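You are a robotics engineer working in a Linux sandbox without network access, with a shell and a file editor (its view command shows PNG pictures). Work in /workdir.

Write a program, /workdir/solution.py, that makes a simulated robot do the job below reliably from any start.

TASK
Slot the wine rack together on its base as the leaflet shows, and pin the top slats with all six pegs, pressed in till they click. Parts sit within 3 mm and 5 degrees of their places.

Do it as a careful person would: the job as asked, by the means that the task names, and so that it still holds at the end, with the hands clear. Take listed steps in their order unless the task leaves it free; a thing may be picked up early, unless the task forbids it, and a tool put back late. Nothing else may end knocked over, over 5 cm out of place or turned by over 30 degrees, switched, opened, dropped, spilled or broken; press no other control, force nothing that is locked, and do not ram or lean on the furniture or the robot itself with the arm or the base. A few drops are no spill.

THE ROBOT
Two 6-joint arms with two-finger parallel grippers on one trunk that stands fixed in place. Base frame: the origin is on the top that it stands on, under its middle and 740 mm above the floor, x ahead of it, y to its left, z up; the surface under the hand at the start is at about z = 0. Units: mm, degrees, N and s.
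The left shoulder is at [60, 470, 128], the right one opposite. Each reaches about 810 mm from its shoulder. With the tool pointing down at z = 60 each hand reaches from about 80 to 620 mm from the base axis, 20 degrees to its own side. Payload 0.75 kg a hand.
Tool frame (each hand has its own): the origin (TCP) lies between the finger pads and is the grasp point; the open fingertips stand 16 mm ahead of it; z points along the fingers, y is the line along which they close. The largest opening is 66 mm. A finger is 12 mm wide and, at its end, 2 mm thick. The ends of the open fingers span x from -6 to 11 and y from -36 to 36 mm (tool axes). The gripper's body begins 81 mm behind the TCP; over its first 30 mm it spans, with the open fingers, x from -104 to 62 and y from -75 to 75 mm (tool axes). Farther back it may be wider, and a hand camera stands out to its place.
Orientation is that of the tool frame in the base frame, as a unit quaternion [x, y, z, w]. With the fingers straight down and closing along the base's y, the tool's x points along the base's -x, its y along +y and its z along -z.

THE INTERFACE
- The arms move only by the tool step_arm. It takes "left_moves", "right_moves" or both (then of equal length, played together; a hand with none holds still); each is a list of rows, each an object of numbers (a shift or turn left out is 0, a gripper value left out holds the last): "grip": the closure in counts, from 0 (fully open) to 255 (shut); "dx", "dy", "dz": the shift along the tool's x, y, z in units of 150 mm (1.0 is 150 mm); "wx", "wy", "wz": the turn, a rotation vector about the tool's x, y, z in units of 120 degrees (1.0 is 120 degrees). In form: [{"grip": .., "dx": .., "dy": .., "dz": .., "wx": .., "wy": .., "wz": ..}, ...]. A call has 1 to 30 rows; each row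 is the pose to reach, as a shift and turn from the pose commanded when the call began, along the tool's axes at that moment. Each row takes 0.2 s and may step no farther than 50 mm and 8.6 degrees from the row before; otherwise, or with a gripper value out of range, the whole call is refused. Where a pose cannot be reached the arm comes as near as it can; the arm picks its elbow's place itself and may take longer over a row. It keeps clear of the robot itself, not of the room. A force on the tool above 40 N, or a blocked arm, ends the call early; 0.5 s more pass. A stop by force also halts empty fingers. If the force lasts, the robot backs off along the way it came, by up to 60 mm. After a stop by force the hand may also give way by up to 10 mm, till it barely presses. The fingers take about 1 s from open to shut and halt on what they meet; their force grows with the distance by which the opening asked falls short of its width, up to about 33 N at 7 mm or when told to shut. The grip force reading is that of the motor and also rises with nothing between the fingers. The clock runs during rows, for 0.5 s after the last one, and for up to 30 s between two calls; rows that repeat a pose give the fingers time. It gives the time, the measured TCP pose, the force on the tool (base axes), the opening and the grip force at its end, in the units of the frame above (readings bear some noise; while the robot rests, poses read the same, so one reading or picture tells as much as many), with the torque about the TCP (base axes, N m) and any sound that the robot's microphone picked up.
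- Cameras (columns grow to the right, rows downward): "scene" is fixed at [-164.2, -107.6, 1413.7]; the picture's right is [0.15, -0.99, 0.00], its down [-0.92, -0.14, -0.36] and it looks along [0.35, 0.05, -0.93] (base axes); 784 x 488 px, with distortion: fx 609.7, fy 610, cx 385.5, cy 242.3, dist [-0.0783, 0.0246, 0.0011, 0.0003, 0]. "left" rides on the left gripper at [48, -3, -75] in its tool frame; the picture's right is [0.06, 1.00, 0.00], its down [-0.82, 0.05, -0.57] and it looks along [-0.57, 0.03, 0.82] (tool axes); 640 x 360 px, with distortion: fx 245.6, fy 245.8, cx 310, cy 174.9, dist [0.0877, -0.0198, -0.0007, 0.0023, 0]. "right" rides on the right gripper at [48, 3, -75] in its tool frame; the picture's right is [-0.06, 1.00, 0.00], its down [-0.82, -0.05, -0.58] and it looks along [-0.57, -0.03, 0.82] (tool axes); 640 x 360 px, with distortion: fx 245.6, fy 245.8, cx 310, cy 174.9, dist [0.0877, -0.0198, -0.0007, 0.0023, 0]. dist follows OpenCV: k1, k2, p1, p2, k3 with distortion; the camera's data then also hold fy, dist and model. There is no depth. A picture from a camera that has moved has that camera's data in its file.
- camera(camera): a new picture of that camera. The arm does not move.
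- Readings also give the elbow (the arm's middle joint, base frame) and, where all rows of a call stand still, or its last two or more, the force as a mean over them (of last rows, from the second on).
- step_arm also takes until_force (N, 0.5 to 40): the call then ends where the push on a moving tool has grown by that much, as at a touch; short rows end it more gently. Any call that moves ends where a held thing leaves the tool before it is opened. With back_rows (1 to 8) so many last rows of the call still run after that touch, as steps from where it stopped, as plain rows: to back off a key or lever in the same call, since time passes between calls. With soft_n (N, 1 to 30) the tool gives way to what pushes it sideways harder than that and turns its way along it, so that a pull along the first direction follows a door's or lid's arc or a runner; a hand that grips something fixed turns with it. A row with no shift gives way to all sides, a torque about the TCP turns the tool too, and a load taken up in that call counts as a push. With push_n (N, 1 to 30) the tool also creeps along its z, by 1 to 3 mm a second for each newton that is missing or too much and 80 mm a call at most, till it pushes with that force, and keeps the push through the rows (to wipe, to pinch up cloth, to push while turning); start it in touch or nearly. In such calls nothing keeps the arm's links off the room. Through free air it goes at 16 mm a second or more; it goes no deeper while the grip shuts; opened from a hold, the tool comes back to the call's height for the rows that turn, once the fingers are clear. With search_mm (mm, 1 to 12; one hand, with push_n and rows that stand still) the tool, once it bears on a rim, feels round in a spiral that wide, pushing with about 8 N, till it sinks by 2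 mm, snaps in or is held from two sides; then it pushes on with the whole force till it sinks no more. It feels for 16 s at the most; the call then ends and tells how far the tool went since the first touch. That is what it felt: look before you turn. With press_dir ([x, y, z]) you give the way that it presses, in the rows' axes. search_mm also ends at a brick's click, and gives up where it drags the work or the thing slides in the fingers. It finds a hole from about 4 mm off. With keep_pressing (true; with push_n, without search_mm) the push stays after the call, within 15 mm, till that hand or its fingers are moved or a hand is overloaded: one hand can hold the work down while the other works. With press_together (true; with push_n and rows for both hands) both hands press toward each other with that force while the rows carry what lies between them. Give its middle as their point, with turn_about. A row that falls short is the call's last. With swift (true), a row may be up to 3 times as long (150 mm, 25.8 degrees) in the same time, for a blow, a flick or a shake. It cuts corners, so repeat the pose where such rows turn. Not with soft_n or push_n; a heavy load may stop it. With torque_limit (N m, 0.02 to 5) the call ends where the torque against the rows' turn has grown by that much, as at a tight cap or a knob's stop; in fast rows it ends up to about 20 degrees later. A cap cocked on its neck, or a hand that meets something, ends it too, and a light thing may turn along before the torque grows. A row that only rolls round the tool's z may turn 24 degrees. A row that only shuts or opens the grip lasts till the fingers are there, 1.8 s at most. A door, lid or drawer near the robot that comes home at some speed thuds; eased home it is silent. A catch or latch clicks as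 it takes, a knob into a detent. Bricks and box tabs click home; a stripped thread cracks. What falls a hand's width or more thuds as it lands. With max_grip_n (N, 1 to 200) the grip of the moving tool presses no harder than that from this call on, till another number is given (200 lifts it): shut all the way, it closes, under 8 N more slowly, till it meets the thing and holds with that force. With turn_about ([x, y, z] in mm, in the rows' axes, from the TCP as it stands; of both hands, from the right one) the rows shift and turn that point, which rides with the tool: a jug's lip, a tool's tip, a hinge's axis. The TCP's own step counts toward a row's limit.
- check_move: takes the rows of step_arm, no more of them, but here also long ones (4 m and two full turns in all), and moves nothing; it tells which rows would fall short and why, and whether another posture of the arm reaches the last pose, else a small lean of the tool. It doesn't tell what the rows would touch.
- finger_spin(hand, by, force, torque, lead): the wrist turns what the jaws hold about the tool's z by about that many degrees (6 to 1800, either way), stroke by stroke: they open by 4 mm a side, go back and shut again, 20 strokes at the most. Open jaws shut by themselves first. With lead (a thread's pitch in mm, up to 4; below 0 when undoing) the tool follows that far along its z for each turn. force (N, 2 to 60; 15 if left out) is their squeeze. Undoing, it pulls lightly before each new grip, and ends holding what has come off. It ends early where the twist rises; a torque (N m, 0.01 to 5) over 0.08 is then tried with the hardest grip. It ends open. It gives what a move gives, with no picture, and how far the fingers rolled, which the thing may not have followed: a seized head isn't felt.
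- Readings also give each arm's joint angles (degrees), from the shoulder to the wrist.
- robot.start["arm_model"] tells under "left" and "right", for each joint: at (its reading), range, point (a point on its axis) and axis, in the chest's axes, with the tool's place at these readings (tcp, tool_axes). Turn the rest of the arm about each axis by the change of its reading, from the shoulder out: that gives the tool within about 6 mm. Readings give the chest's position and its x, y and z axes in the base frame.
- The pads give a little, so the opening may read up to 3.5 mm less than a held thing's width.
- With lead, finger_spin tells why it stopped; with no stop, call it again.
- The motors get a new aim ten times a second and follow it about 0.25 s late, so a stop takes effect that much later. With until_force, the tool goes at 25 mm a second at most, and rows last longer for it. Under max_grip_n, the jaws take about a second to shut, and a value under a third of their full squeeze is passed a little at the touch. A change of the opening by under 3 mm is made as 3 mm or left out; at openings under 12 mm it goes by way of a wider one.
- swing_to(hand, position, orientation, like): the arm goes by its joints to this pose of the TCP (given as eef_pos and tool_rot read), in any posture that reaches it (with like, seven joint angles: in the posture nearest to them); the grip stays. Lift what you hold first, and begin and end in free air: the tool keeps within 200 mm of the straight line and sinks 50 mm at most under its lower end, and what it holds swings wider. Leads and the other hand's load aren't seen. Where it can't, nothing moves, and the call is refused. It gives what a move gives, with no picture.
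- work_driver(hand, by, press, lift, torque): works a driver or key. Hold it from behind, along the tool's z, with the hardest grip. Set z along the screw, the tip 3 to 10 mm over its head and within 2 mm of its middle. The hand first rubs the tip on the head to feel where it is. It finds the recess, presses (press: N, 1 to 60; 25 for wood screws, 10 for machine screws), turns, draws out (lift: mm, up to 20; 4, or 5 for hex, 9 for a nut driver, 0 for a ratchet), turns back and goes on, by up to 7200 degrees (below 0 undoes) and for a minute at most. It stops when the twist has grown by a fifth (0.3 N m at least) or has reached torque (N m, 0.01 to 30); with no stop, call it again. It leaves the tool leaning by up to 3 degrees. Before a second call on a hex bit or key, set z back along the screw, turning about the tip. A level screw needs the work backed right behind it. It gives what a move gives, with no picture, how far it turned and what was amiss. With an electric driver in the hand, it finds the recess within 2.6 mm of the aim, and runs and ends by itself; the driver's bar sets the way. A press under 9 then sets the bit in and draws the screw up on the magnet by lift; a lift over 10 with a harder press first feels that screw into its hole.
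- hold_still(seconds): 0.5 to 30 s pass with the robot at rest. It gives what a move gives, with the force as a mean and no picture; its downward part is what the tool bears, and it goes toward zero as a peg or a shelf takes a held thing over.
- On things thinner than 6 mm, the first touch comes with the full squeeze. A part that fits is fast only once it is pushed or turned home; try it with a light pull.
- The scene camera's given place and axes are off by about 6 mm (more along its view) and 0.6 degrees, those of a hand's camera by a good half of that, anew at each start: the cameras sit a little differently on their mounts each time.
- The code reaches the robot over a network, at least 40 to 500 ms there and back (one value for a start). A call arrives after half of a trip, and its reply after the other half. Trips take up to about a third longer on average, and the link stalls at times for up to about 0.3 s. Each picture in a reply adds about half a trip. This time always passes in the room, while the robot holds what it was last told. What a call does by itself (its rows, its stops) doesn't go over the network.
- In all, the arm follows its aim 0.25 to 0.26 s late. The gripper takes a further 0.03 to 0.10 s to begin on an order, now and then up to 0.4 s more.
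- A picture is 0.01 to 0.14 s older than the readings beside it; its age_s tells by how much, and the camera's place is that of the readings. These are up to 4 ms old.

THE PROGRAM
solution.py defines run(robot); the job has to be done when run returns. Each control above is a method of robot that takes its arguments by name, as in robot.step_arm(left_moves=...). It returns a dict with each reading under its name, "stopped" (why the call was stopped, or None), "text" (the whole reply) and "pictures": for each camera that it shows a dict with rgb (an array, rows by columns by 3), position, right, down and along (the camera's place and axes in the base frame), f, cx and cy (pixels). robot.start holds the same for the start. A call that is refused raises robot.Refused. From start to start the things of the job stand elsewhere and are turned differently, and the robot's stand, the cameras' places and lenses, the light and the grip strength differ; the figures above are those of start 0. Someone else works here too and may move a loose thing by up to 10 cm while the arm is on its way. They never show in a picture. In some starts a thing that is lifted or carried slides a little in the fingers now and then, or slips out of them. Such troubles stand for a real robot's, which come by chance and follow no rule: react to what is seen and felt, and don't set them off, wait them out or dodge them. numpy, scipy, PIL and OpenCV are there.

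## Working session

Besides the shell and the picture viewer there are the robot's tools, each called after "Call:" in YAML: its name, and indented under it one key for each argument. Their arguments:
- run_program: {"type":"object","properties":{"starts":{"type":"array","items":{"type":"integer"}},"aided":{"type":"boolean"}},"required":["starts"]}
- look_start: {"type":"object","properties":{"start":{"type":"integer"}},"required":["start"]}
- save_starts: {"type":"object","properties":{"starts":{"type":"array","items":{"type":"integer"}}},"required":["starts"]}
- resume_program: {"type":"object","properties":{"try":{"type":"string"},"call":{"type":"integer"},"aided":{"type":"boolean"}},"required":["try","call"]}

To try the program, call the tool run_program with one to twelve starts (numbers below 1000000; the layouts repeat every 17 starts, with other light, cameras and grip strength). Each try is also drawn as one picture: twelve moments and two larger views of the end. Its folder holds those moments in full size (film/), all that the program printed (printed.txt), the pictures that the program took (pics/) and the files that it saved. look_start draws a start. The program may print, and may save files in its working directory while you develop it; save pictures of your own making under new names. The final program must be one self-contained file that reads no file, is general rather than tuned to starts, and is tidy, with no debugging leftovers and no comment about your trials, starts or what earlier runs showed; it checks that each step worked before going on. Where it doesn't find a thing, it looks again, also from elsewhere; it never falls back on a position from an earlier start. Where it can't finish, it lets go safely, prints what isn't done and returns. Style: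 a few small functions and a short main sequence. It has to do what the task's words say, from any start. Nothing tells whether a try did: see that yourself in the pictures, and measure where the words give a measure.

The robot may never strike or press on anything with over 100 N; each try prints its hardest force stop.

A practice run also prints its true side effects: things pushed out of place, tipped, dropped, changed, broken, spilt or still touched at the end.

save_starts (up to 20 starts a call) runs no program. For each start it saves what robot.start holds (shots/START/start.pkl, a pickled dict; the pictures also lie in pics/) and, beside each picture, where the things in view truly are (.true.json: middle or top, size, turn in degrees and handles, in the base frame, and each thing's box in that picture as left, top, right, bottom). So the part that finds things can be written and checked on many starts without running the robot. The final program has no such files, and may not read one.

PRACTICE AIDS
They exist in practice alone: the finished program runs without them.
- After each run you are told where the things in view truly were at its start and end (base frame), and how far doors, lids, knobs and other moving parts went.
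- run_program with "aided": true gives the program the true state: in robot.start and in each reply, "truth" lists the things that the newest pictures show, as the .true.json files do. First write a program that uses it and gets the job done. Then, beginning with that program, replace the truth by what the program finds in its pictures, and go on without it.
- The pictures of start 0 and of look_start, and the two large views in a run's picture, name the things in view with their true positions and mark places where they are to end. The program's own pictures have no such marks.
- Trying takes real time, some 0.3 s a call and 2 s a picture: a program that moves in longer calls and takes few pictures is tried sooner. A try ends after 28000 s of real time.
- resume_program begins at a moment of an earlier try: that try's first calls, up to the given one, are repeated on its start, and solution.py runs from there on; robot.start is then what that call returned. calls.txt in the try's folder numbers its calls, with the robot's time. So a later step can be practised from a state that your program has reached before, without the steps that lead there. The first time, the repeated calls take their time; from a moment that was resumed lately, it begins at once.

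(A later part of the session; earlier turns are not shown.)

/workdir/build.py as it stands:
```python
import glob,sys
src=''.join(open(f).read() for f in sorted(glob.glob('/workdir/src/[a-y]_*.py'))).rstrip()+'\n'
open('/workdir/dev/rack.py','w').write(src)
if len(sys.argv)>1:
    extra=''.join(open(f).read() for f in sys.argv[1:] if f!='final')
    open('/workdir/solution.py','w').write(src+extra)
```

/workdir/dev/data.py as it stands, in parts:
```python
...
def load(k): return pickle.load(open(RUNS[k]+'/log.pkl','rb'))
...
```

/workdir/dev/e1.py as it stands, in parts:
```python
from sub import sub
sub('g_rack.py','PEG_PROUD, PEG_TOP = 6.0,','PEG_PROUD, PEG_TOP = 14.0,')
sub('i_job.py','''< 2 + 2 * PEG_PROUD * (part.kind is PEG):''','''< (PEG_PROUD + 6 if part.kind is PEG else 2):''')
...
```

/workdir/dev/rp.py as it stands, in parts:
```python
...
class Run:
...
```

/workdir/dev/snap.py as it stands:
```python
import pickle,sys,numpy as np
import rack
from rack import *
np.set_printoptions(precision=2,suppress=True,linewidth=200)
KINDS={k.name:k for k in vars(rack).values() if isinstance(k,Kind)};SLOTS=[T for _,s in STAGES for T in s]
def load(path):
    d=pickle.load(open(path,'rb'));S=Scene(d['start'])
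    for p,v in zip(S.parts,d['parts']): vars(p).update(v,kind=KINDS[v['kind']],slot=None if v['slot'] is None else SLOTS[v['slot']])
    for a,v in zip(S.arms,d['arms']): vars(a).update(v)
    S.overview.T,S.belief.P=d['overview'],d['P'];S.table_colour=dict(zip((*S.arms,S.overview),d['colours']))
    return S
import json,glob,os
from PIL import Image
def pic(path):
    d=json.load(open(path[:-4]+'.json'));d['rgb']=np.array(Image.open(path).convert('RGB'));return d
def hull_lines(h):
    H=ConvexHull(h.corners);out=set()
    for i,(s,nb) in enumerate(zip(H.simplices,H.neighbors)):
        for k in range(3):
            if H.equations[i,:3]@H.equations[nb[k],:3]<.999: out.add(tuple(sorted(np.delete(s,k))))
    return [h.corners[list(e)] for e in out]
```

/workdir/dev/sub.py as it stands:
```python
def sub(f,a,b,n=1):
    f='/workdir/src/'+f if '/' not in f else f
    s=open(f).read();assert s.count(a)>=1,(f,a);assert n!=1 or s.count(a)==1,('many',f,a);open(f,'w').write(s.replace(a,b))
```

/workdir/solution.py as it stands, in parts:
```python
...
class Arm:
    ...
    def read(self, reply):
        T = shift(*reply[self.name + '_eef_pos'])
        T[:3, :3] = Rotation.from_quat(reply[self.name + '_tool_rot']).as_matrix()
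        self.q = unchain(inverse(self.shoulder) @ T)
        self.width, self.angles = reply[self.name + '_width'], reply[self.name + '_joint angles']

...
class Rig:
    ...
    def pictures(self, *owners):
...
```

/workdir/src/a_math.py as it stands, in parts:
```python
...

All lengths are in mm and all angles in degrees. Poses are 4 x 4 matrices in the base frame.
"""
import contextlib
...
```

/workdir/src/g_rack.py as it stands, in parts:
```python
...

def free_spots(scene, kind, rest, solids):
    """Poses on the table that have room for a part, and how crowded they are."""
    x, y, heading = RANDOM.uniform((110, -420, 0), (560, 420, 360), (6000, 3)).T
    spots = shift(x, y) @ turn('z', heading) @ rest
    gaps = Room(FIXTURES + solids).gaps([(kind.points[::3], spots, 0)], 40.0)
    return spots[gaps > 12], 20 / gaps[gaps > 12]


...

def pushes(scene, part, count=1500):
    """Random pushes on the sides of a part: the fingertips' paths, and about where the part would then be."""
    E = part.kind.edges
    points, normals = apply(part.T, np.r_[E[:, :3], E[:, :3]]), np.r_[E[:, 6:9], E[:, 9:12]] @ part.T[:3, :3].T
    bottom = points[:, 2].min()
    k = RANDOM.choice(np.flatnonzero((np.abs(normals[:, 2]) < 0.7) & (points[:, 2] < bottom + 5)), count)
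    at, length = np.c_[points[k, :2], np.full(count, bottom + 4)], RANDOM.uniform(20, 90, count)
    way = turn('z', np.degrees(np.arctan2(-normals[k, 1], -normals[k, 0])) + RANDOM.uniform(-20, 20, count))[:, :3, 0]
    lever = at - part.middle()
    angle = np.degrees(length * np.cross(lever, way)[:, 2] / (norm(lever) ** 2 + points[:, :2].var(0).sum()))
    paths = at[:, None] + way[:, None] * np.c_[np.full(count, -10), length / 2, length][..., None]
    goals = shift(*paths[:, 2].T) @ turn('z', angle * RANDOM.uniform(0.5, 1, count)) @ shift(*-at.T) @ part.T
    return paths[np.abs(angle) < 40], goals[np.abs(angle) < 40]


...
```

```bash
cd /workdir && grep -n "free_spots\|pushes(" src/*.py dev/hooks.py | cut -c1-140; ./e <<'E'
import re
for f in ('g_rack.py',):
    p='/workdir/src/'+f;s=open(p).read()
    s=s.replace('free_spots(scene, ','free_spots(').replace('pushes(scene, ','pushes(')
    open(p,'w').write(s)
from sub import sub
sub('a_math.py','''
All lengths are in mm''','''
The program first looks over the table, which calibrates the cameras and arms and finds the parts by fitting
their edges to the pictures. It then fills the rack's slots one by one, with one hand carrying and the other
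hand's camera watching, and presses each peg till it clicks. The main sequence is at the end of the file.

All lengths are in mm''')
E
grep -n "free_spots\|pushes(" src/*.py | cut -c1-140; python3 build.py final; head -12 solution.py; python3 - <<'E'
import json,glob
z=[]
for f in glob.glob('/workdir/shots/*/**/*.true.json',recursive=True):
    d=json.load(open(f));d=d if isinstance(d,list) else d.get('things',d)
    z+=[(int(f.split('/')[3])%17,(t.get('middle') or t.get('top'))[2]) for t in d if 'peg' in str(t.get('name')) and 'holder' not in str(t.get('name')) and (t.get('middle') or t.get('top'))]
print(len(z),len({a for a,_ in z}),max(v for _,v in z))
E
```

```text
src/g_rack.py:144:def free_spots(scene, kind, rest, solids):
src/g_rack.py:156:            spots, crowding = free_spots(scene, arm.load.kind, rest, scene.solids())
src/g_rack.py:187:    spots, crowding = free_spots(scene, kind, rest, others + later)
src/g_rack.py:227:def pushes(scene, part, count=1500):
src/g_rack.py:244:    (paths, goals), kind = pushes(scene, part), part.kind
src/g_rack.py:144:def free_spots(kind, rest, solids):
src/g_rack.py:156:            spots, crowding = free_spots(arm.load.kind, rest, scene.solids())
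src/g_rack.py:187:    spots, crowding = free_spots(kind, rest, others + later)
src/g_rack.py:227:def pushes(part, count=1500):
src/g_rack.py:244:    (paths, goals), kind = pushes(part), part.kind
"""Builds the wine rack: rails, notched boards, rails, drilled boards, slats, pegs.

The program first looks over the table, which calibrates the cameras and arms and finds the parts by fitting
their edges to the pictures. It then fills the rack's slots one by one, with one hand carrying and the other
hand's camera watching, and presses each peg till it clicks. The main sequence is at the end of the file.

All lengths are in mm and all angles in degrees. Poses are 4 x 4 matrices in the base frame.
"""
import contextlib
import copy

import cv2Traceback (most recent call last):
  File "<stdin>", line 6, in <module>
ValueError: max() iterable argument is empty
```

```bash
cd /workdir && f=$(ls shots/0/pics/*scene.true.json shots/0/*.true.json 2>/dev/null | head -1); echo $f; python3 -c "
import json,sys,glob
d=json.load(open('$f'));print(type(d),[t for t in d if 'peg' in json.dumps(t)][:2])
z=[]
for f in glob.glob('shots/*/**/*.true.json',recursive=True):
    for t in json.load(open(f)):
        s=json.dumps(t)
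        if 'oak peg' in s:
            k=[k for k in t if k.startswith(('middle','top'))]
            if k: z.append((int(f.split('/')[1])%17,t[k[0]][2]))
print(len(z),len({a for a,_ in z}),max(v for _,v in z))
" | cut -c1-600; cp -r src bak/src_040; cp solution.py bak/solution_040.py
```

```text
shots/0/pics/000_scene.true.json
<class 'dict'> []Traceback (most recent call last):
  File "<string>", line 11, in <module>
    print(len(z),len({a for a,_ in z}),max(v for _,v in z))
                                       ~~~^^^^^^^^^^^^^^^^
ValueError: max() iterable argument is empty
```

```bash
cd /workdir && python3 -c "
import json,glob
d=json.load(open('shots/0/pics/000_scene.true.json'));print(str(d)[:400])
z=[]
def walk(x):
    if isinstance(x,dict):
        if any(v=='oak peg' for v in x.values() if isinstance(v,str)): yield x
        else:
            for v in x.values(): yield from walk(v)
    elif isinstance(x,list):
        for v in x: yield from walk(v)
for f in glob.glob('shots/*/**/*.true.json',recursive=True):
    for t in walk(json.load(open(f))): z.append((int(f.split('/')[1])%17,t))
print(len(z),len({a for a,_ in z}),z[:1])
"| cut -c1-700
```

```text
{'time_s': 0.0, 'things': [{'name': 'wine rack base', 'centre': [357.0, 8.0, 18.0], 'size': [225.0, 170.0, 36.0], 'yaw': -86.0, 'tilt': 0, 'foot_top_z': [0.0, 36.0], 'box': [323, 206, 421, 281]}, {'name': 'scalloped rail', 'centre': [87.0, 217.0, 28.0], 'size': [250.0, 15.0, 56.0], 'yaw': -75.0, 'tilt': 0, 'foot_top_z': [0.0, 56.0], 'box': [208, 323, 320, 346]}, {'name': 'scalloped rail', 'centre'
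228 17 [(3, {'name': 'oak peg', 'centre': [554.0, -390.0, 6.0], 'size': [16.0, 16.0, 38.0], 'yaw': -27.0, 'tilt': 80, 'foot_top_z': [-6.0, 19.0], 'box': [412, 146, 425, 151]})]
```

Call:
run_program:
  starts: [149,150,151,152,153,154,155,156,157,158,159,160]

```text
start 149: the program ran to its end; ended at 1316 s after 761 calls; force stops 0; side effects: none; picture: runs/040_start149/film.png
truly, at the start (base frame, mm): wine rack base middle [362.0, 63.0, 18.0], turned -93.0 degrees; scalloped rail middle [264.0, 401.0, 28.0], turned -86.0 degrees; scalloped rail middle [145.0, 283.0, 28.0], turned -107.0 degrees; notched side board middle [246.0, -162.0, 38.0], turned -94.0 degrees; notched side board middle [171.0, -93.0, 38.0], turned -89.0 degrees; scalloped rail middle [330.0, 325.0, 28.0], turned -100.0 degrees; scalloped rail middle [400.0, 480.0, 28.0], turned 89.0 degrees; drilled side board middle [351.0, -155.0, 38.0], turned -84.0 degrees; drilled side board middle [400.0, -160.0, 38.0], turned -90.0 degrees; top slat middle [226.0, 81.0, 6.0], turned -92.0 degrees; top slat middle [486.0, 328.0, 6.0], turned 106.0 degrees; top slat middle [424.0, -360.0, 6.0], turned -11.0 degrees; oak peg middle [523.0, 155.0, 6.0], turned -55.0 degrees; oak peg middle [621.0, -95.0, 6.0], turned -99.0 degrees; oak peg middle [533.0, 65.0, 6.0], turned 155.0 degrees; oak peg middle [564.0, -176.0, 6.0], turned -29.0 degrees
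truly, at the end (base frame, mm): wine rack base middle [362.0, 63.0, 18.0], turned -93.0 degrees; scalloped rail middle [303.0, 66.0, 148.0], turned 87.0 degrees; scalloped rail middle [419.0, 60.0, 148.0], turned 87.0 degrees; notched side board middle [356.0, -42.0, 98.0], turned -3.0 degrees; notched side board middle [367.0, 168.0, 98.0], turned -3.0 degrees; scalloped rail middle [420.0, 60.0, 48.0], turned -93.0 degrees; scalloped rail middle [304.0, 66.0, 48.0], turned -93.0 degrees; drilled side board middle [356.0, -42.0, 198.0], turned 177.0 degrees; drilled side board middle [366.0, 168.0, 198.0], turned 177.0 degrees; top slat middle [417.0, 60.0, 239.0], turned 87.0 degrees; top slat middle [305.0, 66.0, 239.0], turned 87.0 degrees; top slat middle [361.0, 63.0, 239.0], turned -93.0 degrees; oak peg middle [422.0, 165.0, 238.0], turned 116.0 degrees; oak peg middle [366.0, 168.0, 238.0], turned 102.0 degrees; oak peg middle [300.0, -39.0, 238.0], turned -93.0 degrees; oak peg middle [356.0, -42.0, 238.0], turned -93.0 degrees
The rack is built and pinned.

start 150: the program ran to its end; ended at 1354 s after 831 calls; force stops 0; side effects: none; picture: runs/040_start150/film.png
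truly, at the start (base frame, mm): wine rack base middle [365.0, 150.0, 18.0], turned -86.0 degrees; scalloped rail middle [181.0, 482.0, 28.0], turned -92.0 degrees; scalloped rail middle [262.0, 429.0, 28.0], turned -103.0 degrees; notched side board middle [120.0, -23.0, 38.0], turned -100.0 degrees; notched side board middle [279.0, -81.0, 38.0], turned -98.0 degrees; scalloped rail middle [330.0, 438.0, 28.0], turned -92.0 degrees; scalloped rail middle [376.0, 454.0, 28.0], turned -88.0 degrees; drilled side board middle [325.0, -130.0, 38.0], turned -91.0 degrees; drilled side board middle [422.0, -129.0, 38.0], turned -89.0 degrees; top slat middle [125.0, 208.0, 6.0], turned 106.0 degrees; top slat middle [433.0, 527.0, 6.0], turned -92.0 degrees; top slat middle [471.0, -382.0, 6.0], turned -31.0 degrees; oak peg middle [221.0, -99.0, 6.0], turned -167.0 degrees; oak peg middle [134.0, -212.0, 6.0], turned -126.0 degrees; oak peg middle [534.0, 61.0, 6.0], turned -60.0 degrees; oak peg middle [232.0, 99.0, 6.0], turned -1.0 degrees
truly, at the end (base frame, mm): wine rack base middle [366.0, 150.0, 18.0], turned -86.0 degrees; scalloped rail middle [422.0, 154.0, 148.0], turned -86.0 degrees; scalloped rail middle [307.0, 146.0, 48.0], turned 94.0 degrees; notched side board middle [372.0, 45.0, 98.0], turned 4.0 degrees; notched side board middle [358.0, 255.0, 98.0], turned 4.0 degrees; scalloped rail middle [306.0, 146.0, 148.0], turned -86.0 degrees; scalloped rail middle [423.0, 154.0, 48.0], turned 94.0 degrees; drilled side board middle [357.0, 255.0, 198.0], turned 4.0 degrees; drilled side board middle [371.0, 46.0, 198.0], turned -176.0 degrees; top slat middle [420.0, 155.0, 239.0], turned 94.0 degrees; top slat middle [308.0, 147.0, 239.0],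 turned 94.0 degrees; top slat middle [364.0, 151.0, 239.0], turned 94.0 degrees; oak peg middle [371.0, 46.0, 239.0], turned -86.0 degrees; oak peg middle [301.0, 252.0, 238.0], turned 125.0 degrees; oak peg middle [427.0, 50.0, 239.0], turned -107.0 degrees; oak peg middle [315.0, 42.0, 238.0], turned 62.0 degrees
Trying again, as something has been moved
The rack is built and pinned.

start 151: the program ran to its end; ended at 1358 s after 813 calls; force stops 0; side effects: none; picture: runs/040_start151/film.png
truly, at the start (base frame, mm): wine rack base middle [436.0, -13.0, 18.0], turned 101.0 degrees; scalloped rail middle [240.0, 201.0, 28.0], turned -87.0 degrees; scalloped rail middle [310.0, 308.0, 28.0], turned 95.0 degrees; notched side board middle [245.0, -255.0, 38.0], turned -89.0 degrees; notched side board middle [304.0, -258.0, 38.0], turned -91.0 degrees; scalloped rail middle [147.0, 207.0, 28.0], turned 73.0 degrees; scalloped rail middle [378.0, 290.0, 28.0], turned -90.0 degrees; drilled side board middle [339.0, -249.0, 38.0], turned -89.0 degrees; drilled side board middle [388.0, -250.0, 38.0], turned -87.0 degrees; top slat middle [78.0, -176.0, 6.0], turned 99.0 degrees; top slat middle [478.0, 301.0, 6.0], turned 85.0 degrees; top slat middle [244.0, -501.0, 6.0], turned 72.0 degrees; oak peg middle [594.0, -97.0, 6.0], turned 5.0 degrees; oak peg middle [259.0, -44.0, 6.0], turned -16.0 degrees; oak peg middle [385.0, -418.0, 6.0], turned -21.0 degrees; oak peg middle [568.0, -385.0, 6.0], turned -124.0 degrees
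truly, at the end (base frame, mm): wine rack base middle [436.0, -13.0, 18.0], turned 101.0 degrees; scalloped rail middle [378.0, -23.0, 148.0], turned 101.0 degrees; scalloped rail middle [492.0, -1.0, 48.0], turned -79.0 degrees; notched side board middle [455.0, -115.0, 98.0], turned -169.0 degrees; notched side board middle [415.0, 91.0, 98.0], turned 11.0 degrees; scalloped rail middle [491.0, -1.0, 148.0], turned 101.0 degrees; scalloped rail middle [378.0, -23.0, 48.0], turned -79.0 degrees; drilled side board middle [454.0, -115.0, 198.0], turned -169.0 degrees; drilled side board middle [414.0, 91.0, 198.0], turned -169.0 degrees; top slat middle [489.0, -1.0, 239.0], turned 101.0 degrees; top slat middle [379.0, -22.0, 239.0], turned 101.0 degrees; top slat middle [434.0, -11.0, 239.0], turned 101.0 degrees; oak peg middle [454.0, -115.0, 239.0], turned -97.0 degrees; oak peg middle [359.0, 81.0, 238.0], turned -170.0 degrees; oak peg middle [414.0, 92.0, 239.0], turned -152.0 degrees; oak peg middle [399.0, -126.0, 238.0], turned -119.0 degrees
Trying again, as the rail has not stayed in its place
The rack is built and pinned.

start 152: the program ran to its end; ended at 1298 s after 811 calls; force stops 0; side effects: none; picture: runs/040_start152/film.png
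truly, at the start (base frame, mm): wine rack base middle [339.0, -3.0, 18.0], turned -90.0 degrees; scalloped rail middle [205.0, 282.0, 28.0], turned -88.0 degrees; scalloped rail middle [264.0, 261.0, 28.0], turned -89.0 degrees; notched side board middle [244.0, -229.0, 38.0], turned -100.0 degrees; notched side board middle [307.0, -302.0, 38.0], turned -91.0 degrees; scalloped rail middle [113.0, 153.0, 28.0], turned 81.0 degrees; scalloped rail middle [306.0, 264.0, 28.0], turned 89.0 degrees; drilled side board middle [346.0, -270.0, 38.0], turned -89.0 degrees; drilled side board middle [405.0, -298.0, 38.0], turned -76.0 degrees; top slat middle [155.0, -117.0, 6.0], turned 76.0 degrees; top slat middle [412.0, 348.0, 6.0], turned -121.0 degrees; top slat middle [362.0, -466.0, 6.0], turned 2.0 degrees; oak peg middle [574.0, 53.0, 6.0], turned -47.0 degrees; oak peg middle [563.0, -314.0, 6.0], turned 91.0 degrees; oak peg middle [466.0, 22.0, 6.0], turned 51.0 degrees; oak peg middle [554.0, -81.0, 6.0], turned 50.0 degrees
truly, at the end (base frame, mm): wine rack base middle [339.0, -3.0, 18.0], turned -90.0 degrees; scalloped rail middle [397.0, -3.0, 48.0], turned 90.0 degrees; scalloped rail middle [397.0, -3.0, 148.0], turned -90.0 degrees; notched side board middle [339.0, -108.0, 98.0], turned -180.0 degrees; notched side board middle [339.0, 102.0, 98.0], turned 1.0 degrees; scalloped rail middle [281.0, -4.0, 48.0], turned 90.0 degrees; scalloped rail middle [281.0, -4.0, 148.0], turned 90.0 degrees; drilled side board middle [338.0, 102.0, 198.0], turned 0.0 degrees; drilled side board middle [339.0, -108.0, 198.0], turned -180.0 degrees; top slat middle [339.0, -3.0, 239.0], turned 90.0 degrees; top slat middle [282.0, -3.0, 239.0], turned -90.0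 degrees; top slat middle [394.0, -2.0, 239.0], turned -90.0 degrees; oak peg middle [338.0, 102.0, 238.0], turned 76.0 degrees; oak peg middle [395.0, -108.0, 239.0], turned -102.0 degrees; oak peg middle [283.0, -108.0, 238.0], turned -92.0 degrees; oak peg middle [394.0, 103.0, 238.0], turned 75.0 degrees
Trying again, as the slat is not in the hand
The rack is built and pinned.

start 153: the program ran to its end; ended at 1473 s after 841 calls; force stops 0; side effects: none; picture: runs/040_start153/film.png
truly, at the start (base frame, mm): wine rack base middle [357.0, 8.0, 18.0], turned -86.0 degrees; scalloped rail middle [87.0, 217.0, 28.0], turned -75.0 degrees; scalloped rail middle [368.0, 327.0, 28.0], turned -91.0 degrees; notched side board middle [322.0, -264.0, 38.0], turned -90.0 degrees; notched side board middle [276.0, -294.0, 38.0], turned -86.0 degrees; scalloped rail middle [280.0, 294.0, 28.0], turned -76.0 degrees; scalloped rail middle [513.0, 163.0, 28.0], turned -98.0 degrees; drilled side board middle [363.0, -217.0, 38.0], turned -95.0 degrees; drilled side board middle [405.0, -255.0, 38.0], turned -90.0 degrees; top slat middle [191.0, 18.0, 6.0], turned -90.0 degrees; top slat middle [441.0, 270.0, 6.0], turned -94.0 degrees; top slat middle [94.0, -207.0, 6.0], turned 88.0 degrees; oak peg middle [512.0, -119.0, 6.0], turned -18.0 degrees; oak peg middle [580.0, -183.0, 6.0], turned -70.0 degrees; oak peg middle [612.0, -237.0, 6.0], turned 11.0 degrees; oak peg middle [605.0, -115.0, 6.0], turned -37.0 degrees
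truly, at the end (base frame, mm): wine rack base middle [357.0, 8.0, 18.0], turned -86.0 degrees; scalloped rail middle [414.0, 12.0, 148.0], turned 94.0 degrees; scalloped rail middle [298.0, 4.0, 48.0], turned -86.0 degrees; notched side board middle [349.0, 113.0, 98.0], turned 4.0 degrees; notched side board middle [363.0, -97.0, 98.0], turned -176.0 degrees; scalloped rail middle [298.0, 4.0, 148.0], turned -86.0 degrees; scalloped rail middle [414.0, 11.0, 48.0], turned -86.0 degrees; drilled side board middle [348.0, 113.0, 198.0], turned -176.0 degrees; drilled side board middle [363.0, -97.0, 198.0], turned -176.0 degrees; top slat middle [355.0, 9.0, 239.0], turned -86.0 degrees; top slat middle [300.0, 4.0, 239.0], turned -86.0 degrees; top slat middle [411.0, 13.0, 239.0], turned 94.0 degrees; oak peg middle [292.0, 109.0, 238.0], turned 96.0 degrees; oak peg middle [348.0, 113.0, 239.0], turned 97.0 degrees; oak peg middle [419.0, -93.0, 239.0], turned -88.0 degrees; oak peg middle [404.0, 117.0, 239.0], turned 111.0 degrees
Trying again, as the slat is not in the hand
The rack is built and pinned.

start 154: the program ran to its end; ended at 1686 s after 797 calls; force stops 0; side effects: none; picture: runs/040_start154/film.png
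truly, at the start (base frame, mm): wine rack base middle [370.0, 142.0, 18.0], turned -88.0 degrees; scalloped rail middle [236.0, 435.0, 28.0], turned -90.0 degrees; scalloped rail middle [275.0, 420.0, 28.0], turned -90.0 degrees; notched side board middle [149.0, -32.0, 38.0], turned -84.0 degrees; notched side board middle [237.0, -75.0, 38.0], turned -79.0 degrees; scalloped rail middle [432.0, 405.0, 28.0], turned 101.0 degrees; scalloped rail middle [346.0, 416.0, 28.0], turned -76.0 degrees; drilled side board middle [331.0, -76.0, 38.0], turned -98.0 degrees; drilled side board middle [398.0, -96.0, 38.0], turned -104.0 degrees; top slat middle [177.0, 273.0, 6.0], turned -84.0 degrees; top slat middle [512.0, 491.0, 6.0], turned 87.0 degrees; top slat middle [336.0, -287.0, 6.0], turned 167.0 degrees; oak peg middle [245.0, 222.0, 6.0], turned -153.0 degrees; oak peg middle [628.0, 50.0, 6.0], turned -124.0 degrees; oak peg middle [507.0, 27.0, 6.0], turned 80.0 degrees; oak peg middle [610.0, 6.0, 6.0], turned -56.0 degrees
truly, at the end (base frame, mm): wine rack base middle [370.0, 142.0, 18.0], turned -88.0 degrees; scalloped rail middle [427.0, 145.0, 148.0], turned 92.0 degrees; scalloped rail middle [311.0, 141.0, 148.0], turned -88.0 degrees; notched side board middle [366.0, 248.0, 98.0], turned 2.0 degrees; notched side board middle [372.0, 38.0, 98.0], turned 2.0 degrees; scalloped rail middle [311.0, 141.0, 48.0], turned 92.0 degrees; scalloped rail middle [427.0, 144.0, 48.0], turned -88.0 degrees; drilled side board middle [365.0, 248.0, 198.0], turned 2.0 degrees; drilled side board middle [371.0, 39.0, 198.0], turned -178.0 degrees; top slat middle [424.0, 146.0, 239.0], turned 92.0 degrees; top slat middle [312.0, 142.0, 239.0], turned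 -88.0 degrees; top slat middle [368.0, 144.0, 239.0], turned -88.0 degrees; oak peg middle [309.0, 247.0, 238.0], turned 59.0 degrees; oak peg middle [315.0, 37.0, 238.0], turned -173.0 degrees; oak peg middle [421.0, 250.0, 238.0], turned 92.0 degrees; oak peg middle [371.0, 39.0, 239.0], turned 167.0 degrees
The rack is built and pinned.

start 155: the program ran to its end; ended at 1485 s after 815 calls; force stops 0; side effects: none; picture: runs/040_start155/film.png
truly, at the start (base frame, mm): wine rack base middle [360.0, 68.0, 18.0], turned -98.0 degrees; scalloped rail middle [104.0, 320.0, 28.0], turned -168.0 degrees; scalloped rail middle [270.0, 395.0, 28.0], turned -94.0 degrees; notched side board middle [193.0, -167.0, 38.0], turned -99.0 degrees; notched side board middle [281.0, -167.0, 38.0], turned -95.0 degrees; scalloped rail middle [337.0, 386.0, 28.0], turned -94.0 degrees; scalloped rail middle [418.0, 417.0, 28.0], turned 104.0 degrees; drilled side board middle [347.0, -156.0, 38.0], turned -97.0 degrees; drilled side board middle [400.0, -160.0, 38.0], turned -90.0 degrees; top slat middle [121.0, 142.0, 6.0], turned -111.0 degrees; top slat middle [502.0, 390.0, 6.0], turned -93.0 degrees; top slat middle [337.0, -394.0, 6.0], turned 133.0 degrees; oak peg middle [480.0, -307.0, 6.0], turned 78.0 degrees; oak peg middle [557.0, -211.0, 6.0], turned 95.0 degrees; oak peg middle [491.0, -32.0, 6.0], turned 160.0 degrees; oak peg middle [513.0, 122.0, 6.0], turned 25.0 degrees
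truly, at the end (base frame, mm): wine rack base middle [361.0, 68.0, 18.0], turned -98.0 degrees; scalloped rail middle [418.0, 60.0, 148.0], turned -98.0 degrees; scalloped rail middle [302.0, 75.0, 148.0], turned -98.0 degrees; notched side board middle [374.0, 172.0, 98.0], turned -8.0 degrees; notched side board middle [346.0, -37.0, 98.0], turned -8.0 degrees; scalloped rail middle [418.0, 60.0, 48.0], turned -98.0 degrees; scalloped rail middle [303.0, 75.0, 48.0], turned 82.0 degrees; drilled side board middle [373.0, 172.0, 198.0], turned -7.0 degrees; drilled side board middle [346.0, -37.0, 198.0], turned 173.0 degrees; top slat middle [360.0, 68.0, 239.0], turned -98.0 degrees; top slat middle [304.0, 75.0, 239.0], turned -97.0 degrees; top slat middle [415.0, 61.0, 239.0], turned 83.0 degrees; oak peg middle [346.0, -37.0, 238.0], turned -98.0 degrees; oak peg middle [429.0, 165.0, 238.0], turned 79.0 degrees; oak peg middle [318.0, 179.0, 238.0], turned -110.0 degrees; oak peg middle [374.0, 172.0, 238.0], turned 111.0 degrees
Trying again, as the arm was stopped in row 10 (left hand): the held thing left the tool; the commanded pose is now the measured one
Trying again, as the arm was stopped in row 8 (left hand): the held thing left the tool; the commanded pose is now the measured one
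Trying again, as the arm was stopped in row 1 (left hand): the held thing left the tool; the commanded pose is now the measured one
The rack is built and pinned.

start 156: the program ran to its end; ended at 1137 s after 683 calls; force stops 0; side effects: none; picture: runs/040_start156/film.png
truly, at the start (base frame, mm): wine rack base middle [382.0, -26.0, 18.0], turned 103.0 degrees; scalloped rail middle [237.0, 272.0, 28.0], turned -90.0 degrees; scalloped rail middle [304.0, 253.0, 28.0], turned 106.0 degrees; notched side board middle [132.0, -228.0, 38.0], turned -69.0 degrees; notched side board middle [244.0, -227.0, 38.0], turned -93.0 degrees; scalloped rail middle [142.0, 269.0, 28.0], turned -102.0 degrees; scalloped rail middle [398.0, 361.0, 28.0], turned -96.0 degrees; drilled side board middle [345.0, -260.0, 38.0], turned -90.0 degrees; drilled side board middle [400.0, -260.0, 38.0], turned -90.0 degrees; top slat middle [158.0, 4.0, 6.0], turned 129.0 degrees; top slat middle [479.0, 309.0, 6.0], turned -81.0 degrees; top slat middle [287.0, -491.0, 6.0], turned -144.0 degrees; oak peg middle [554.0, -390.0, 6.0], turned -27.0 degrees; oak peg middle [601.0, -392.0, 6.0], turned -2.0 degrees; oak peg middle [581.0, 4.0, 6.0], turned 50.0 degrees; oak peg middle [525.0, -84.0, 6.0], turned -90.0 degrees
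truly, at the end (base frame, mm): wine rack base middle [382.0, -26.0, 18.0], turned 103.0 degrees; scalloped rail middle [324.0, -38.0, 148.0], turned -77.0 degrees; scalloped rail middle [438.0, -13.0, 48.0], turned -77.0 degrees; notched side board middle [357.0, 77.0, 98.0], turned 13.0 degrees; notched side board middle [405.0, -128.0, 98.0], turned -167.0 degrees; scalloped rail middle [437.0, -12.0, 148.0], turned 103.0 degrees; scalloped rail middle [325.0, -39.0, 48.0], turned -77.0 degrees; drilled side board middle [356.0, 77.0, 198.0], turned -167.0 degrees; drilled side board middle [404.0, -127.0, 198.0], turned -167.0 degrees; top slat middle [326.0, -37.0, 239.0], turned 103.0 degrees; top slat middle [434.0, -12.0, 239.0], turned -77.0 degrees; top slat middle [380.0, -24.0, 239.0], turned 103.0 degrees; oak peg middle [356.0, 77.0, 238.0], turned -119.0 degrees; oak peg middle [459.0, -115.0, 239.0], turned -141.0 degrees; oak peg middle [302.0, 65.0, 238.0], turned 75.0 degrees; oak peg middle [404.0, -127.0, 238.0], turned -97.0 degrees
The rack is built and pinned.

start 157: the program ran to its end; ended at 1472 s after 782 calls; force stops 0; side effects: none; picture: runs/040_start157/film.png
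truly, at the start (base frame, mm): wine rack base middle [357.0, 5.0, 18.0], turned -94.0 degrees; scalloped rail middle [188.0, 327.0, 28.0], turned -92.0 degrees; scalloped rail middle [514.0, 320.0, 28.0], turned 92.0 degrees; notched side board middle [107.0, -198.0, 38.0], turned -75.0 degrees; notched side board middle [237.0, -240.0, 38.0], turned -117.0 degrees; scalloped rail middle [283.0, 277.0, 28.0], turned -76.0 degrees; scalloped rail middle [380.0, 274.0, 28.0], turned -93.0 degrees; drilled side board middle [357.0, -229.0, 38.0], turned -83.0 degrees; drilled side board middle [403.0, -244.0, 38.0], turned -88.0 degrees; top slat middle [207.0, 44.0, 6.0], turned -89.0 degrees; top slat middle [432.0, 281.0, 6.0], turned -91.0 degrees; top slat middle [293.0, -410.0, 6.0], turned -164.0 degrees; oak peg middle [554.0, -274.0, 6.0], turned 83.0 degrees; oak peg middle [617.0, -398.0, 6.0], turned -47.0 degrees; oak peg middle [578.0, -126.0, 6.0], turned -121.0 degrees; oak peg middle [578.0, -16.0, 6.0], turned -19.0 degrees
truly, at the end (base frame, mm): wine rack base middle [357.0, 5.0, 18.0], turned -94.0 degrees; scalloped rail middle [414.0, 1.0, 148.0], turned 86.0 degrees; scalloped rail middle [298.0, 9.0, 48.0], turned 86.0 degrees; notched side board middle [363.0, 110.0, 98.0], turned -4.0 degrees; notched side board middle [349.0, -100.0, 98.0], turned 176.0 degrees; scalloped rail middle [298.0, 9.0, 148.0], turned -94.0 degrees; scalloped rail middle [414.0, 1.0, 48.0], turned -94.0 degrees; drilled side board middle [349.0, -99.0, 198.0], turned 176.0 degrees; drilled side board middle [362.0, 110.0, 198.0], turned 176.0 degrees; top slat middle [355.0, 6.0, 239.0], turned -94.0 degrees; top slat middle [300.0, 10.0, 239.0], turned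 -94.0 degrees; top slat middle [411.0, 2.0, 239.0], turned 86.0 degrees; oak peg middle [306.0, 114.0, 238.0], turned -157.0 degrees; oak peg middle [362.0, 111.0, 239.0], turned 103.0 degrees; oak peg middle [418.0, 107.0, 239.0], turned 105.0 degrees; oak peg middle [405.0, -103.0, 239.0], turned -107.0 degrees
The rack is built and pinned.

start 158: the program ran to its end; ended at 1292 s after 763 calls; force stops 0; side effects: none; picture: runs/040_start158/film.png
truly, at the start (base frame, mm): wine rack base middle [407.0, 116.0, 18.0], turned 96.0 degrees; scalloped rail middle [217.0, 340.0, 28.0], turned -106.0 degrees; scalloped rail middle [322.0, 421.0, 28.0], turned -95.0 degrees; notched side board middle [254.0, -159.0, 38.0], turned -90.0 degrees; notched side board middle [290.0, -160.0, 38.0], turned -90.0 degrees; scalloped rail middle [492.0, 395.0, 28.0], turned 87.0 degrees; scalloped rail middle [373.0, 428.0, 28.0], turned -89.0 degrees; drilled side board middle [340.0, -179.0, 38.0], turned -78.0 degrees; drilled side board middle [399.0, -175.0, 38.0], turned -94.0 degrees; top slat middle [114.0, 35.0, 6.0], turned -93.0 degrees; top slat middle [432.0, 407.0, 6.0], turned -91.0 degrees; top slat middle [529.0, -366.0, 6.0], turned -17.0 degrees; oak peg middle [586.0, -105.0, 6.0], turned -101.0 degrees; oak peg middle [569.0, -37.0, 6.0], turned -46.0 degrees; oak peg middle [613.0, 44.0, 6.0], turned 172.0 degrees; oak peg middle [563.0, 87.0, 6.0], turned -51.0 degrees
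truly, at the end (base frame, mm): wine rack base middle [407.0, 116.0, 18.0], turned 96.0 degrees; scalloped rail middle [464.0, 123.0, 48.0], turned 97.0 degrees; scalloped rail middle [463.0, 124.0, 148.0], turned -83.0 degrees; notched side board middle [394.0, 221.0, 98.0], turned 6.0 degrees; notched side board middle [418.0, 12.0, 98.0], turned -174.0 degrees; scalloped rail middle [349.0, 110.0, 48.0], turned 97.0 degrees; scalloped rail middle [348.0, 111.0, 148.0], turned -83.0 degrees; drilled side board middle [393.0, 222.0, 198.0], turned 6.0 degrees; drilled side board middle [418.0, 13.0, 198.0], turned -174.0 degrees; top slat middle [461.0, 124.0, 239.0], turned -83.0 degrees; top slat middle [350.0, 111.0, 239.0], turned -83.0 degrees; top slat middle [405.0, 117.0, 239.0], turned 97.0 degrees; oak peg middle [337.0, 215.0, 238.0], turned 98.0 degrees; oak peg middle [362.0, 7.0, 239.0], turned -117.0 degrees; oak peg middle [393.0, 222.0, 238.0], turned 84.0 degrees; oak peg middle [449.0, 228.0, 238.0], turned 127.0 degrees
The rack is built and pinned.

start 159: the program ran to its end; ended at 1345 s after 772 calls; force stops 0; side effects: none; picture: runs/040_start159/film.png
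truly, at the start (base frame, mm): wine rack base middle [345.0, 6.0, 18.0], turned -174.0 degrees; scalloped rail middle [335.0, 265.0, 28.0], turned 84.0 degrees; scalloped rail middle [257.0, 297.0, 28.0], turned 85.0 degrees; notched side board middle [246.0, -251.0, 38.0], turned -81.0 degrees; notched side board middle [290.0, -260.0, 38.0], turned -90.0 degrees; scalloped rail middle [495.0, 157.0, 28.0], turned 90.0 degrees; scalloped rail middle [384.0, 254.0, 28.0], turned -88.0 degrees; drilled side board middle [343.0, -272.0, 38.0], turned -85.0 degrees; drilled side board middle [417.0, -250.0, 38.0], turned -95.0 degrees; top slat middle [145.0, -20.0, 6.0], turned 77.0 degrees; top slat middle [440.0, 280.0, 6.0], turned -90.0 degrees; top slat middle [364.0, -398.0, 6.0], turned -2.0 degrees; oak peg middle [297.0, -127.0, 6.0], turned -166.0 degrees; oak peg middle [656.0, -195.0, 6.0], turned 31.0 degrees; oak peg middle [62.0, -160.0, 6.0], turned -102.0 degrees; oak peg middle [434.0, -465.0, 6.0], turned -78.0 degrees
truly, at the end (base frame, mm): wine rack base middle [345.0, 7.0, 18.0], turned -174.0 degrees; scalloped rail middle [350.0, -50.0, 148.0], turned -174.0 degrees; scalloped rail middle [351.0, -51.0, 48.0], turned 6.0 degrees; notched side board middle [240.0, -4.0, 98.0], turned 96.0 degrees; notched side board middle [449.0, 18.0, 98.0], turned -84.0 degrees; scalloped rail middle [339.0, 65.0, 48.0], turned -174.0 degrees; scalloped rail middle [338.0, 65.0, 148.0], turned -174.0 degrees; drilled side board middle [448.0, 19.0, 198.0], turned -84.0 degrees; drilled side board middle [239.0, -3.0, 198.0], turned -84.0 degrees; top slat middle [343.0, 8.0, 239.0], turned -174.0 degrees; top slat middle [338.0, 63.0, 239.0], turned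 6.0 degrees; top slat middle [349.0, -48.0, 239.0], turned -174.0 degrees; oak peg middle [245.0, -59.0, 238.0], turned -85.0 degrees; oak peg middle [234.0, 53.0, 238.0], turned -100.0 degrees; oak peg middle [442.0, 74.0, 239.0], turned 82.0 degrees; oak peg middle [239.0, -3.0, 238.0], turned -86.0 degrees
Trying again, as out of reach of the right arm
Trying again, as the peg has not clicked
The rack is built and pinned.

start 160: the program ran to its end; ended at 2500 s after 1145 calls; force stops 1, the hardest at 49 N; side effects: none; picture: runs/040_start160/film.png
truly, at the start (base frame, mm): wine rack base middle [371.0, 27.0, 18.0], turned -89.0 degrees; scalloped rail middle [217.0, 382.0, 28.0], turned -95.0 degrees; scalloped rail middle [290.0, 286.0, 28.0], turned -83.0 degrees; notched side board middle [226.0, -192.0, 38.0], turned -85.0 degrees; notched side board middle [294.0, -198.0, 38.0], turned -91.0 degrees; scalloped rail middle [360.0, 348.0, 28.0], turned 93.0 degrees; scalloped rail middle [166.0, 119.0, 28.0], turned 91.0 degrees; drilled side board middle [360.0, -225.0, 38.0], turned -88.0 degrees; drilled side board middle [404.0, -211.0, 38.0], turned -86.0 degrees; top slat middle [220.0, 82.0, 6.0], turned -90.0 degrees; top slat middle [442.0, 328.0, 6.0], turned -93.0 degrees; top slat middle [376.0, -365.0, 6.0], turned -1.0 degrees; oak peg middle [176.0, -216.0, 6.0], turned 68.0 degrees; oak peg middle [122.0, -68.0, 6.0], turned -52.0 degrees; oak peg middle [464.0, -425.0, 6.0], turned 17.0 degrees; oak peg middle [242.0, -463.0, 6.0], turned 147.0 degrees
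truly, at the end (base frame, mm): wine rack base middle [371.0, 27.0, 18.0], turned -89.0 degrees; scalloped rail middle [429.0, 28.0, 152.0], turned 91.0 degrees; scalloped rail middle [313.0, 27.0, 152.0], turned -89.0 degrees; notched side board middle [370.0, 131.0, 98.0], turned 1.0 degrees; notched side board middle [372.0, -82.0, 99.0], turned -179.0 degrees; scalloped rail middle [429.0, 27.0, 48.0], turned 91.0 degrees; scalloped rail middle [313.0, 26.0, 48.0], turned 91.0 degrees; drilled side board middle [109.0, -55.0, 8.0], turned 37.0 degrees; drilled side board middle [442.0, 208.0, 14.0], turned -178.0 degrees; top slat middle [431.0, -119.0, 20.0], turned -159.0 degrees; top slat middle [387.0, 195.0, 121.0], turned -88.0 degrees; top slat middle [443.0, 197.0, 121.0], turned -88.0 degrees; oak peg middle [316.0, 483.0, 7.0], turned -86.0 degrees; oak peg middle [387.0, 165.0, 21.0], turned -140.0 degrees; oak peg middle [242.0, -463.0, 6.0], turned 147.0 degrees; oak peg middle [627.0, -196.0, 6.0], turned 9.0 degrees
Trying again, as no way for the left arm
Trying again, as the arm was stopped in row 5 (right hand): the held thing left the tool; the commanded pose is now the measured one
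Trying again, as the arm was stopped in row 7 (right hand): the held thing left the tool; the commanded pose is now the measured one
Trying again, as the arm was stopped in row 5 (right hand): the held thing left the tool; the commanded pose is now the measured one
Trying again, as the peg does not find the hole in the board
Trying again, as the base cannot be made out
Trying again, as the base cannot be made out
Trying again, as the arm was stopped in row 19 (left hand): the force on the tool passed its limit at 49 N (the readings are from after the stop); the commanded pose is now the measured one
Trying again, as no way for the left arm
Trying again, as the arm was stopped in row 6 (left hand): the held thing left the tool; the commanded pose is now the measured one
Trying again, as the drilled board cannot be made out
Trying again, as the drilled board cannot be made out
Trying again, as a board has been taken for another
Giving up, as the notched board cannot be made out
Not in place: notched board, drilled board, slat, peg, peg, peg, peg
```

View /workdir/runs/040_start160/film.png

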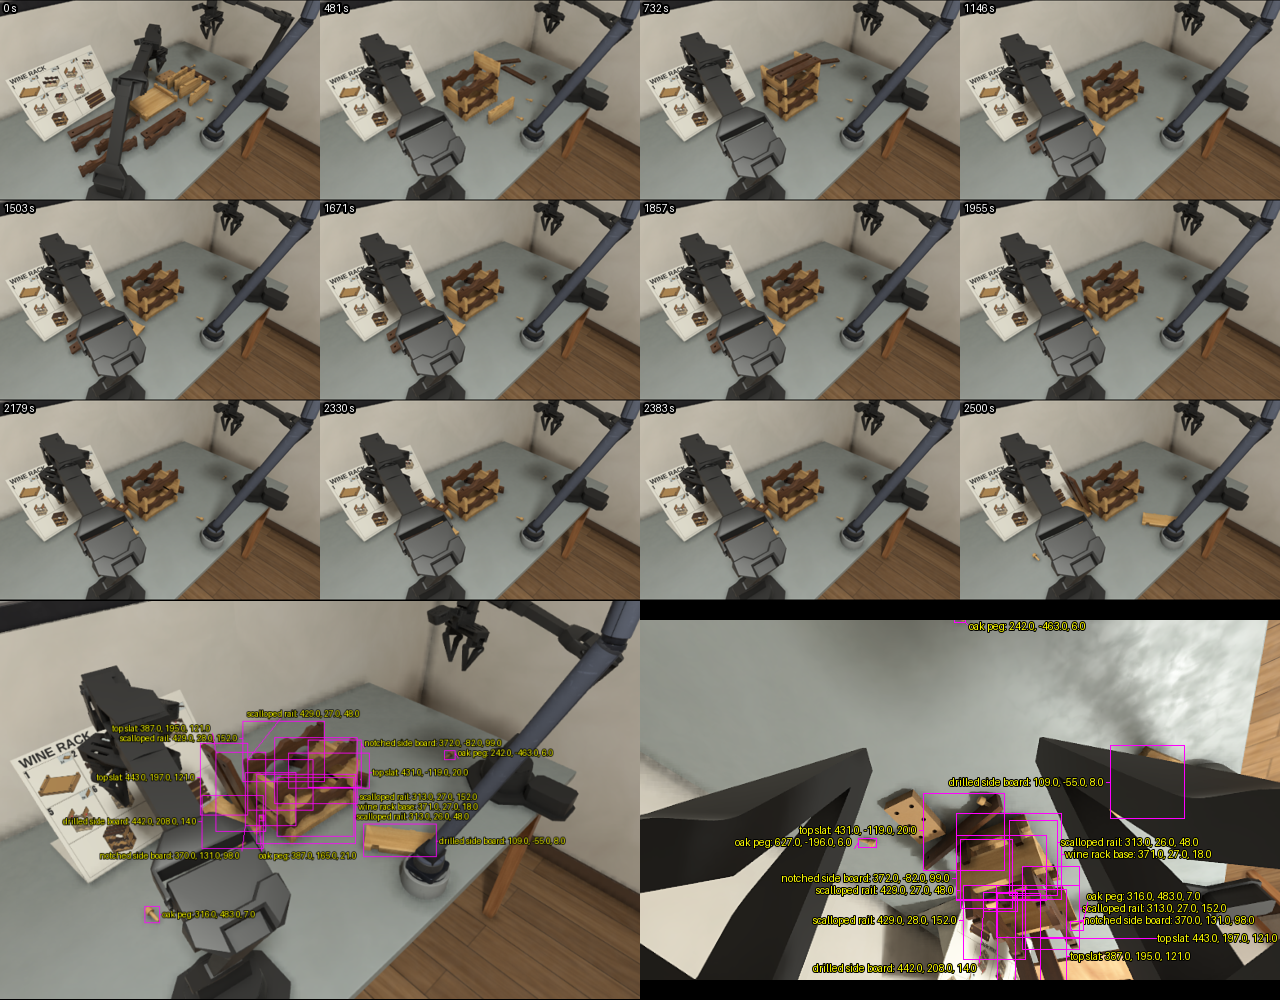

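```bash
cd /workdir; cat dev/sheet.py; head -3 runs/040_start160/calls.txt; grep -v "camera$\|step_arm$" runs/040_start160/calls.txt | head -60
```

```text
"""contact sheet: run from to [cols] [which]"""
from rp import *
R=Run(sys.argv[1]);a,b=int(sys.argv[2]),int(sys.argv[3]);cols=int(sys.argv[4]) if len(sys.argv)>4 else 5;which=sys.argv[5] if len(sys.argv)>5 else 'lr';ims=[];W=1600//cols
for k,f in R.pics.items():
    if a<=k<=b and f.split('_')[-1][0] in which:
        im=cv2.imread(f)
        if im.shape[1]==640: im=im[:270,100:540]
        im=cv2.resize(im,(W,W*27//44),interpolation=cv2.INTER_AREA);cv2.putText(im,'%d%s'%(k,f.split('_')[-1][0]),(3,16),0,.55,(0,255,255),2);ims.append(im)
while len(ims)%cols: ims.append(ims[0]*0)
print(len(ims));cv2.imwrite('/tmp/p.png',np.vstack([np.hstack(ims[i:i+cols]) for i in range(0,len(ims),cols)]))
1 0.0 s camera
2 0.2 s camera
3 0.3 s camera
4 2.1 s swing_to
5 3.4 s swing_to
285 469.9 s swing_to
288 480.1 s swing_to
384 634.7 s swing_to
388 639.6 s swing_to
445 725.0 s swing_to
447 726.9 s swing_to
471 759.3 s swing_to
475 764.2 s swing_to
661 1053.2 s swing_to
664 1059.9 s swing_to
712 1141.1 s swing_to
714 1144.8 s swing_to
773 1367.2 s swing_to
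776 1375.3 s swing_to
847 1607.7 s swing_to
850 1615.8 s swing_to
948 1902.1 s swing_to
950 1905.1 s swing_to
954 1910.2 s swing_to
1113 2436.5 s swing_to
1115 2440.4 s swing_to
1120 2448.2 s swing_to
1122 2453.6 s swing_to
1135 2482.2 s swing_to
1140 2492.6 s swing_to
```

Call:
save_starts:
  starts: [160,159,151]

```text
shots/160: start.pkl, pics/000_scene.true.json, pics/000_right.true.json, pics/000_left.true.json
shots/159: start.pkl, pics/000_scene.true.json, pics/000_right.true.json, pics/000_left.true.json
shots/151: start.pkl, pics/000_scene.true.json, pics/000_right.true.json, pics/000_left.true.json
```

```bash
cd /workdir/dev && sed -n '600,716p' ../runs/040_start160/calls.txt | awk '{printf "%s:%s%s ", $1, substr($4,1,2), ($1%10==0?"("$2")":"")}'; python3 - <<'E'
import glob
fs=sorted(glob.glob('/workdir/runs/040_start160/pics/*.png'),key=lambda f:int(f.split('/')[-1].split('_')[0]))
from rp import *
R=Run('040_start160')
print([(k,f.split('_')[-1][0]) for k,f in R.pics.items() if 600<=k<=716])
E
python3 sheet.py 040_start160 628 700 6
```

```text
600:ca(968.6) 601:st 602:st 603:st 604:st 605:st 606:st 607:ca 608:st 609:st 610:st(988.0) 611:st 612:st 613:ca 614:ca 615:st 616:st 617:st 618:st 619:st 620:st(1008.4) 621:st 622:st 623:st 624:ca 625:ca 626:st 627:ca 628:ca 629:st 630:st(1025.1) 631:st 632:ca 633:ca 634:st 635:st 636:ca 637:ca 638:st 639:ca 640:ca(1035.5) 641:st 642:st 643:st 644:ca 645:ca 646:st 647:st 648:st 649:ca 650:ca(1043.9) 651:st 652:st 653:st 654:ca 655:ca 656:st 657:st 658:st 659:ca 660:ca(1052.3) 661:sw 662:st 663:st 664:sw 665:st 666:st 667:st 668:st 669:st 670:st(1071.2) 671:st 672:st 673:st 674:st 675:ca 676:st 677:st 678:ca 679:ca 680:ca(1083.0) 681:st 682:st 683:st 684:st 685:ca 686:ca 687:st 688:st 689:st 690:st(1108.9) 691:st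 692:ca 693:ca 694:st 695:st 696:st 697:st 698:st 699:ca 700:ca(1124.0) 701:st 702:st 703:st 704:st 705:st 706:st 707:st 708:st 709:st 710:ca(1138.7) 711:st 712:sw 713:st 714:sw 715:st 716:ca [(600, 'l'), (607, 'l'), (613, 'r'), (614, 's'), (624, 'r'), (625, 'l'), (627, 'r'), (628, 'l'), (632, 'r'), (633, 'l'), (636, 'r'), (637, 'l'), (639, 'r'), (640, 'l'), (644, 'r'), (645, 'l'), (649, 'r'), (650, 'l'), (654, 'r'), (655, 'l'), (659, 'r'), (660, 'l'), (675, 'r'), (678, 's'), (679, 'l'), (680, 'r'), (685, 'l'), (686, 'r'), (692, 'l'), (693, 's'), (699, 'l'), (700, 'r'), (710, 'l'), (716, 's')]
24
```

View /tmp/p.png

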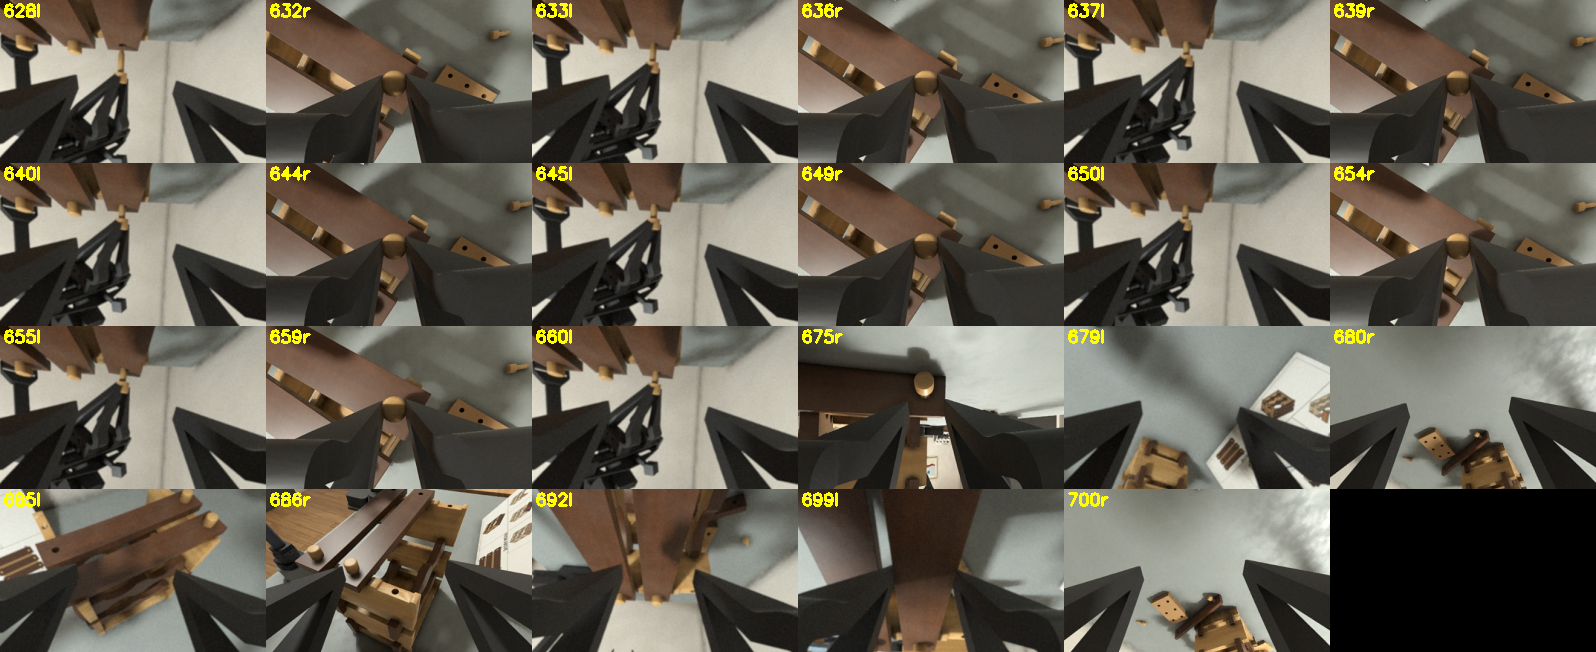

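```bash
cd /workdir/dev && python3 - <<'E'
from rp import *
R=Run('040_start160')
ims=[]
for k in (628,633,637,640,645,650,655,660):
    im=cv2.imread(R.pics[k]);c=im[20:170,190:370];c=cv2.resize(c,None,fx=2.2,fy=2.2,interpolation=cv2.INTER_CUBIC)[::-1,::-1].copy();c=np.uint8(np.clip((c/255.)**.75*280,0,255));cv2.putText(c,str(k),(3,16),0,.55,(0,255,255),2);ims.append(c)
for k in (627,632,636,639,644,649,654,659):
    im=cv2.imread(R.pics[k]);c=im[50:200,230:410];c=cv2.resize(c,None,fx=2.2,fy=2.2,interpolation=cv2.INTER_CUBIC);c=np.uint8(np.clip((c/255.)**.75*280,0,255));cv2.putText(c,str(k),(3,16),0,.55,(0,255,255),2);ims.append(c)
cv2.imwrite('/tmp/p.png',np.vstack([np.hstack(ims[i:i+4]) for i in range(0,16,4)]))
E
```

```text
(no output)
```

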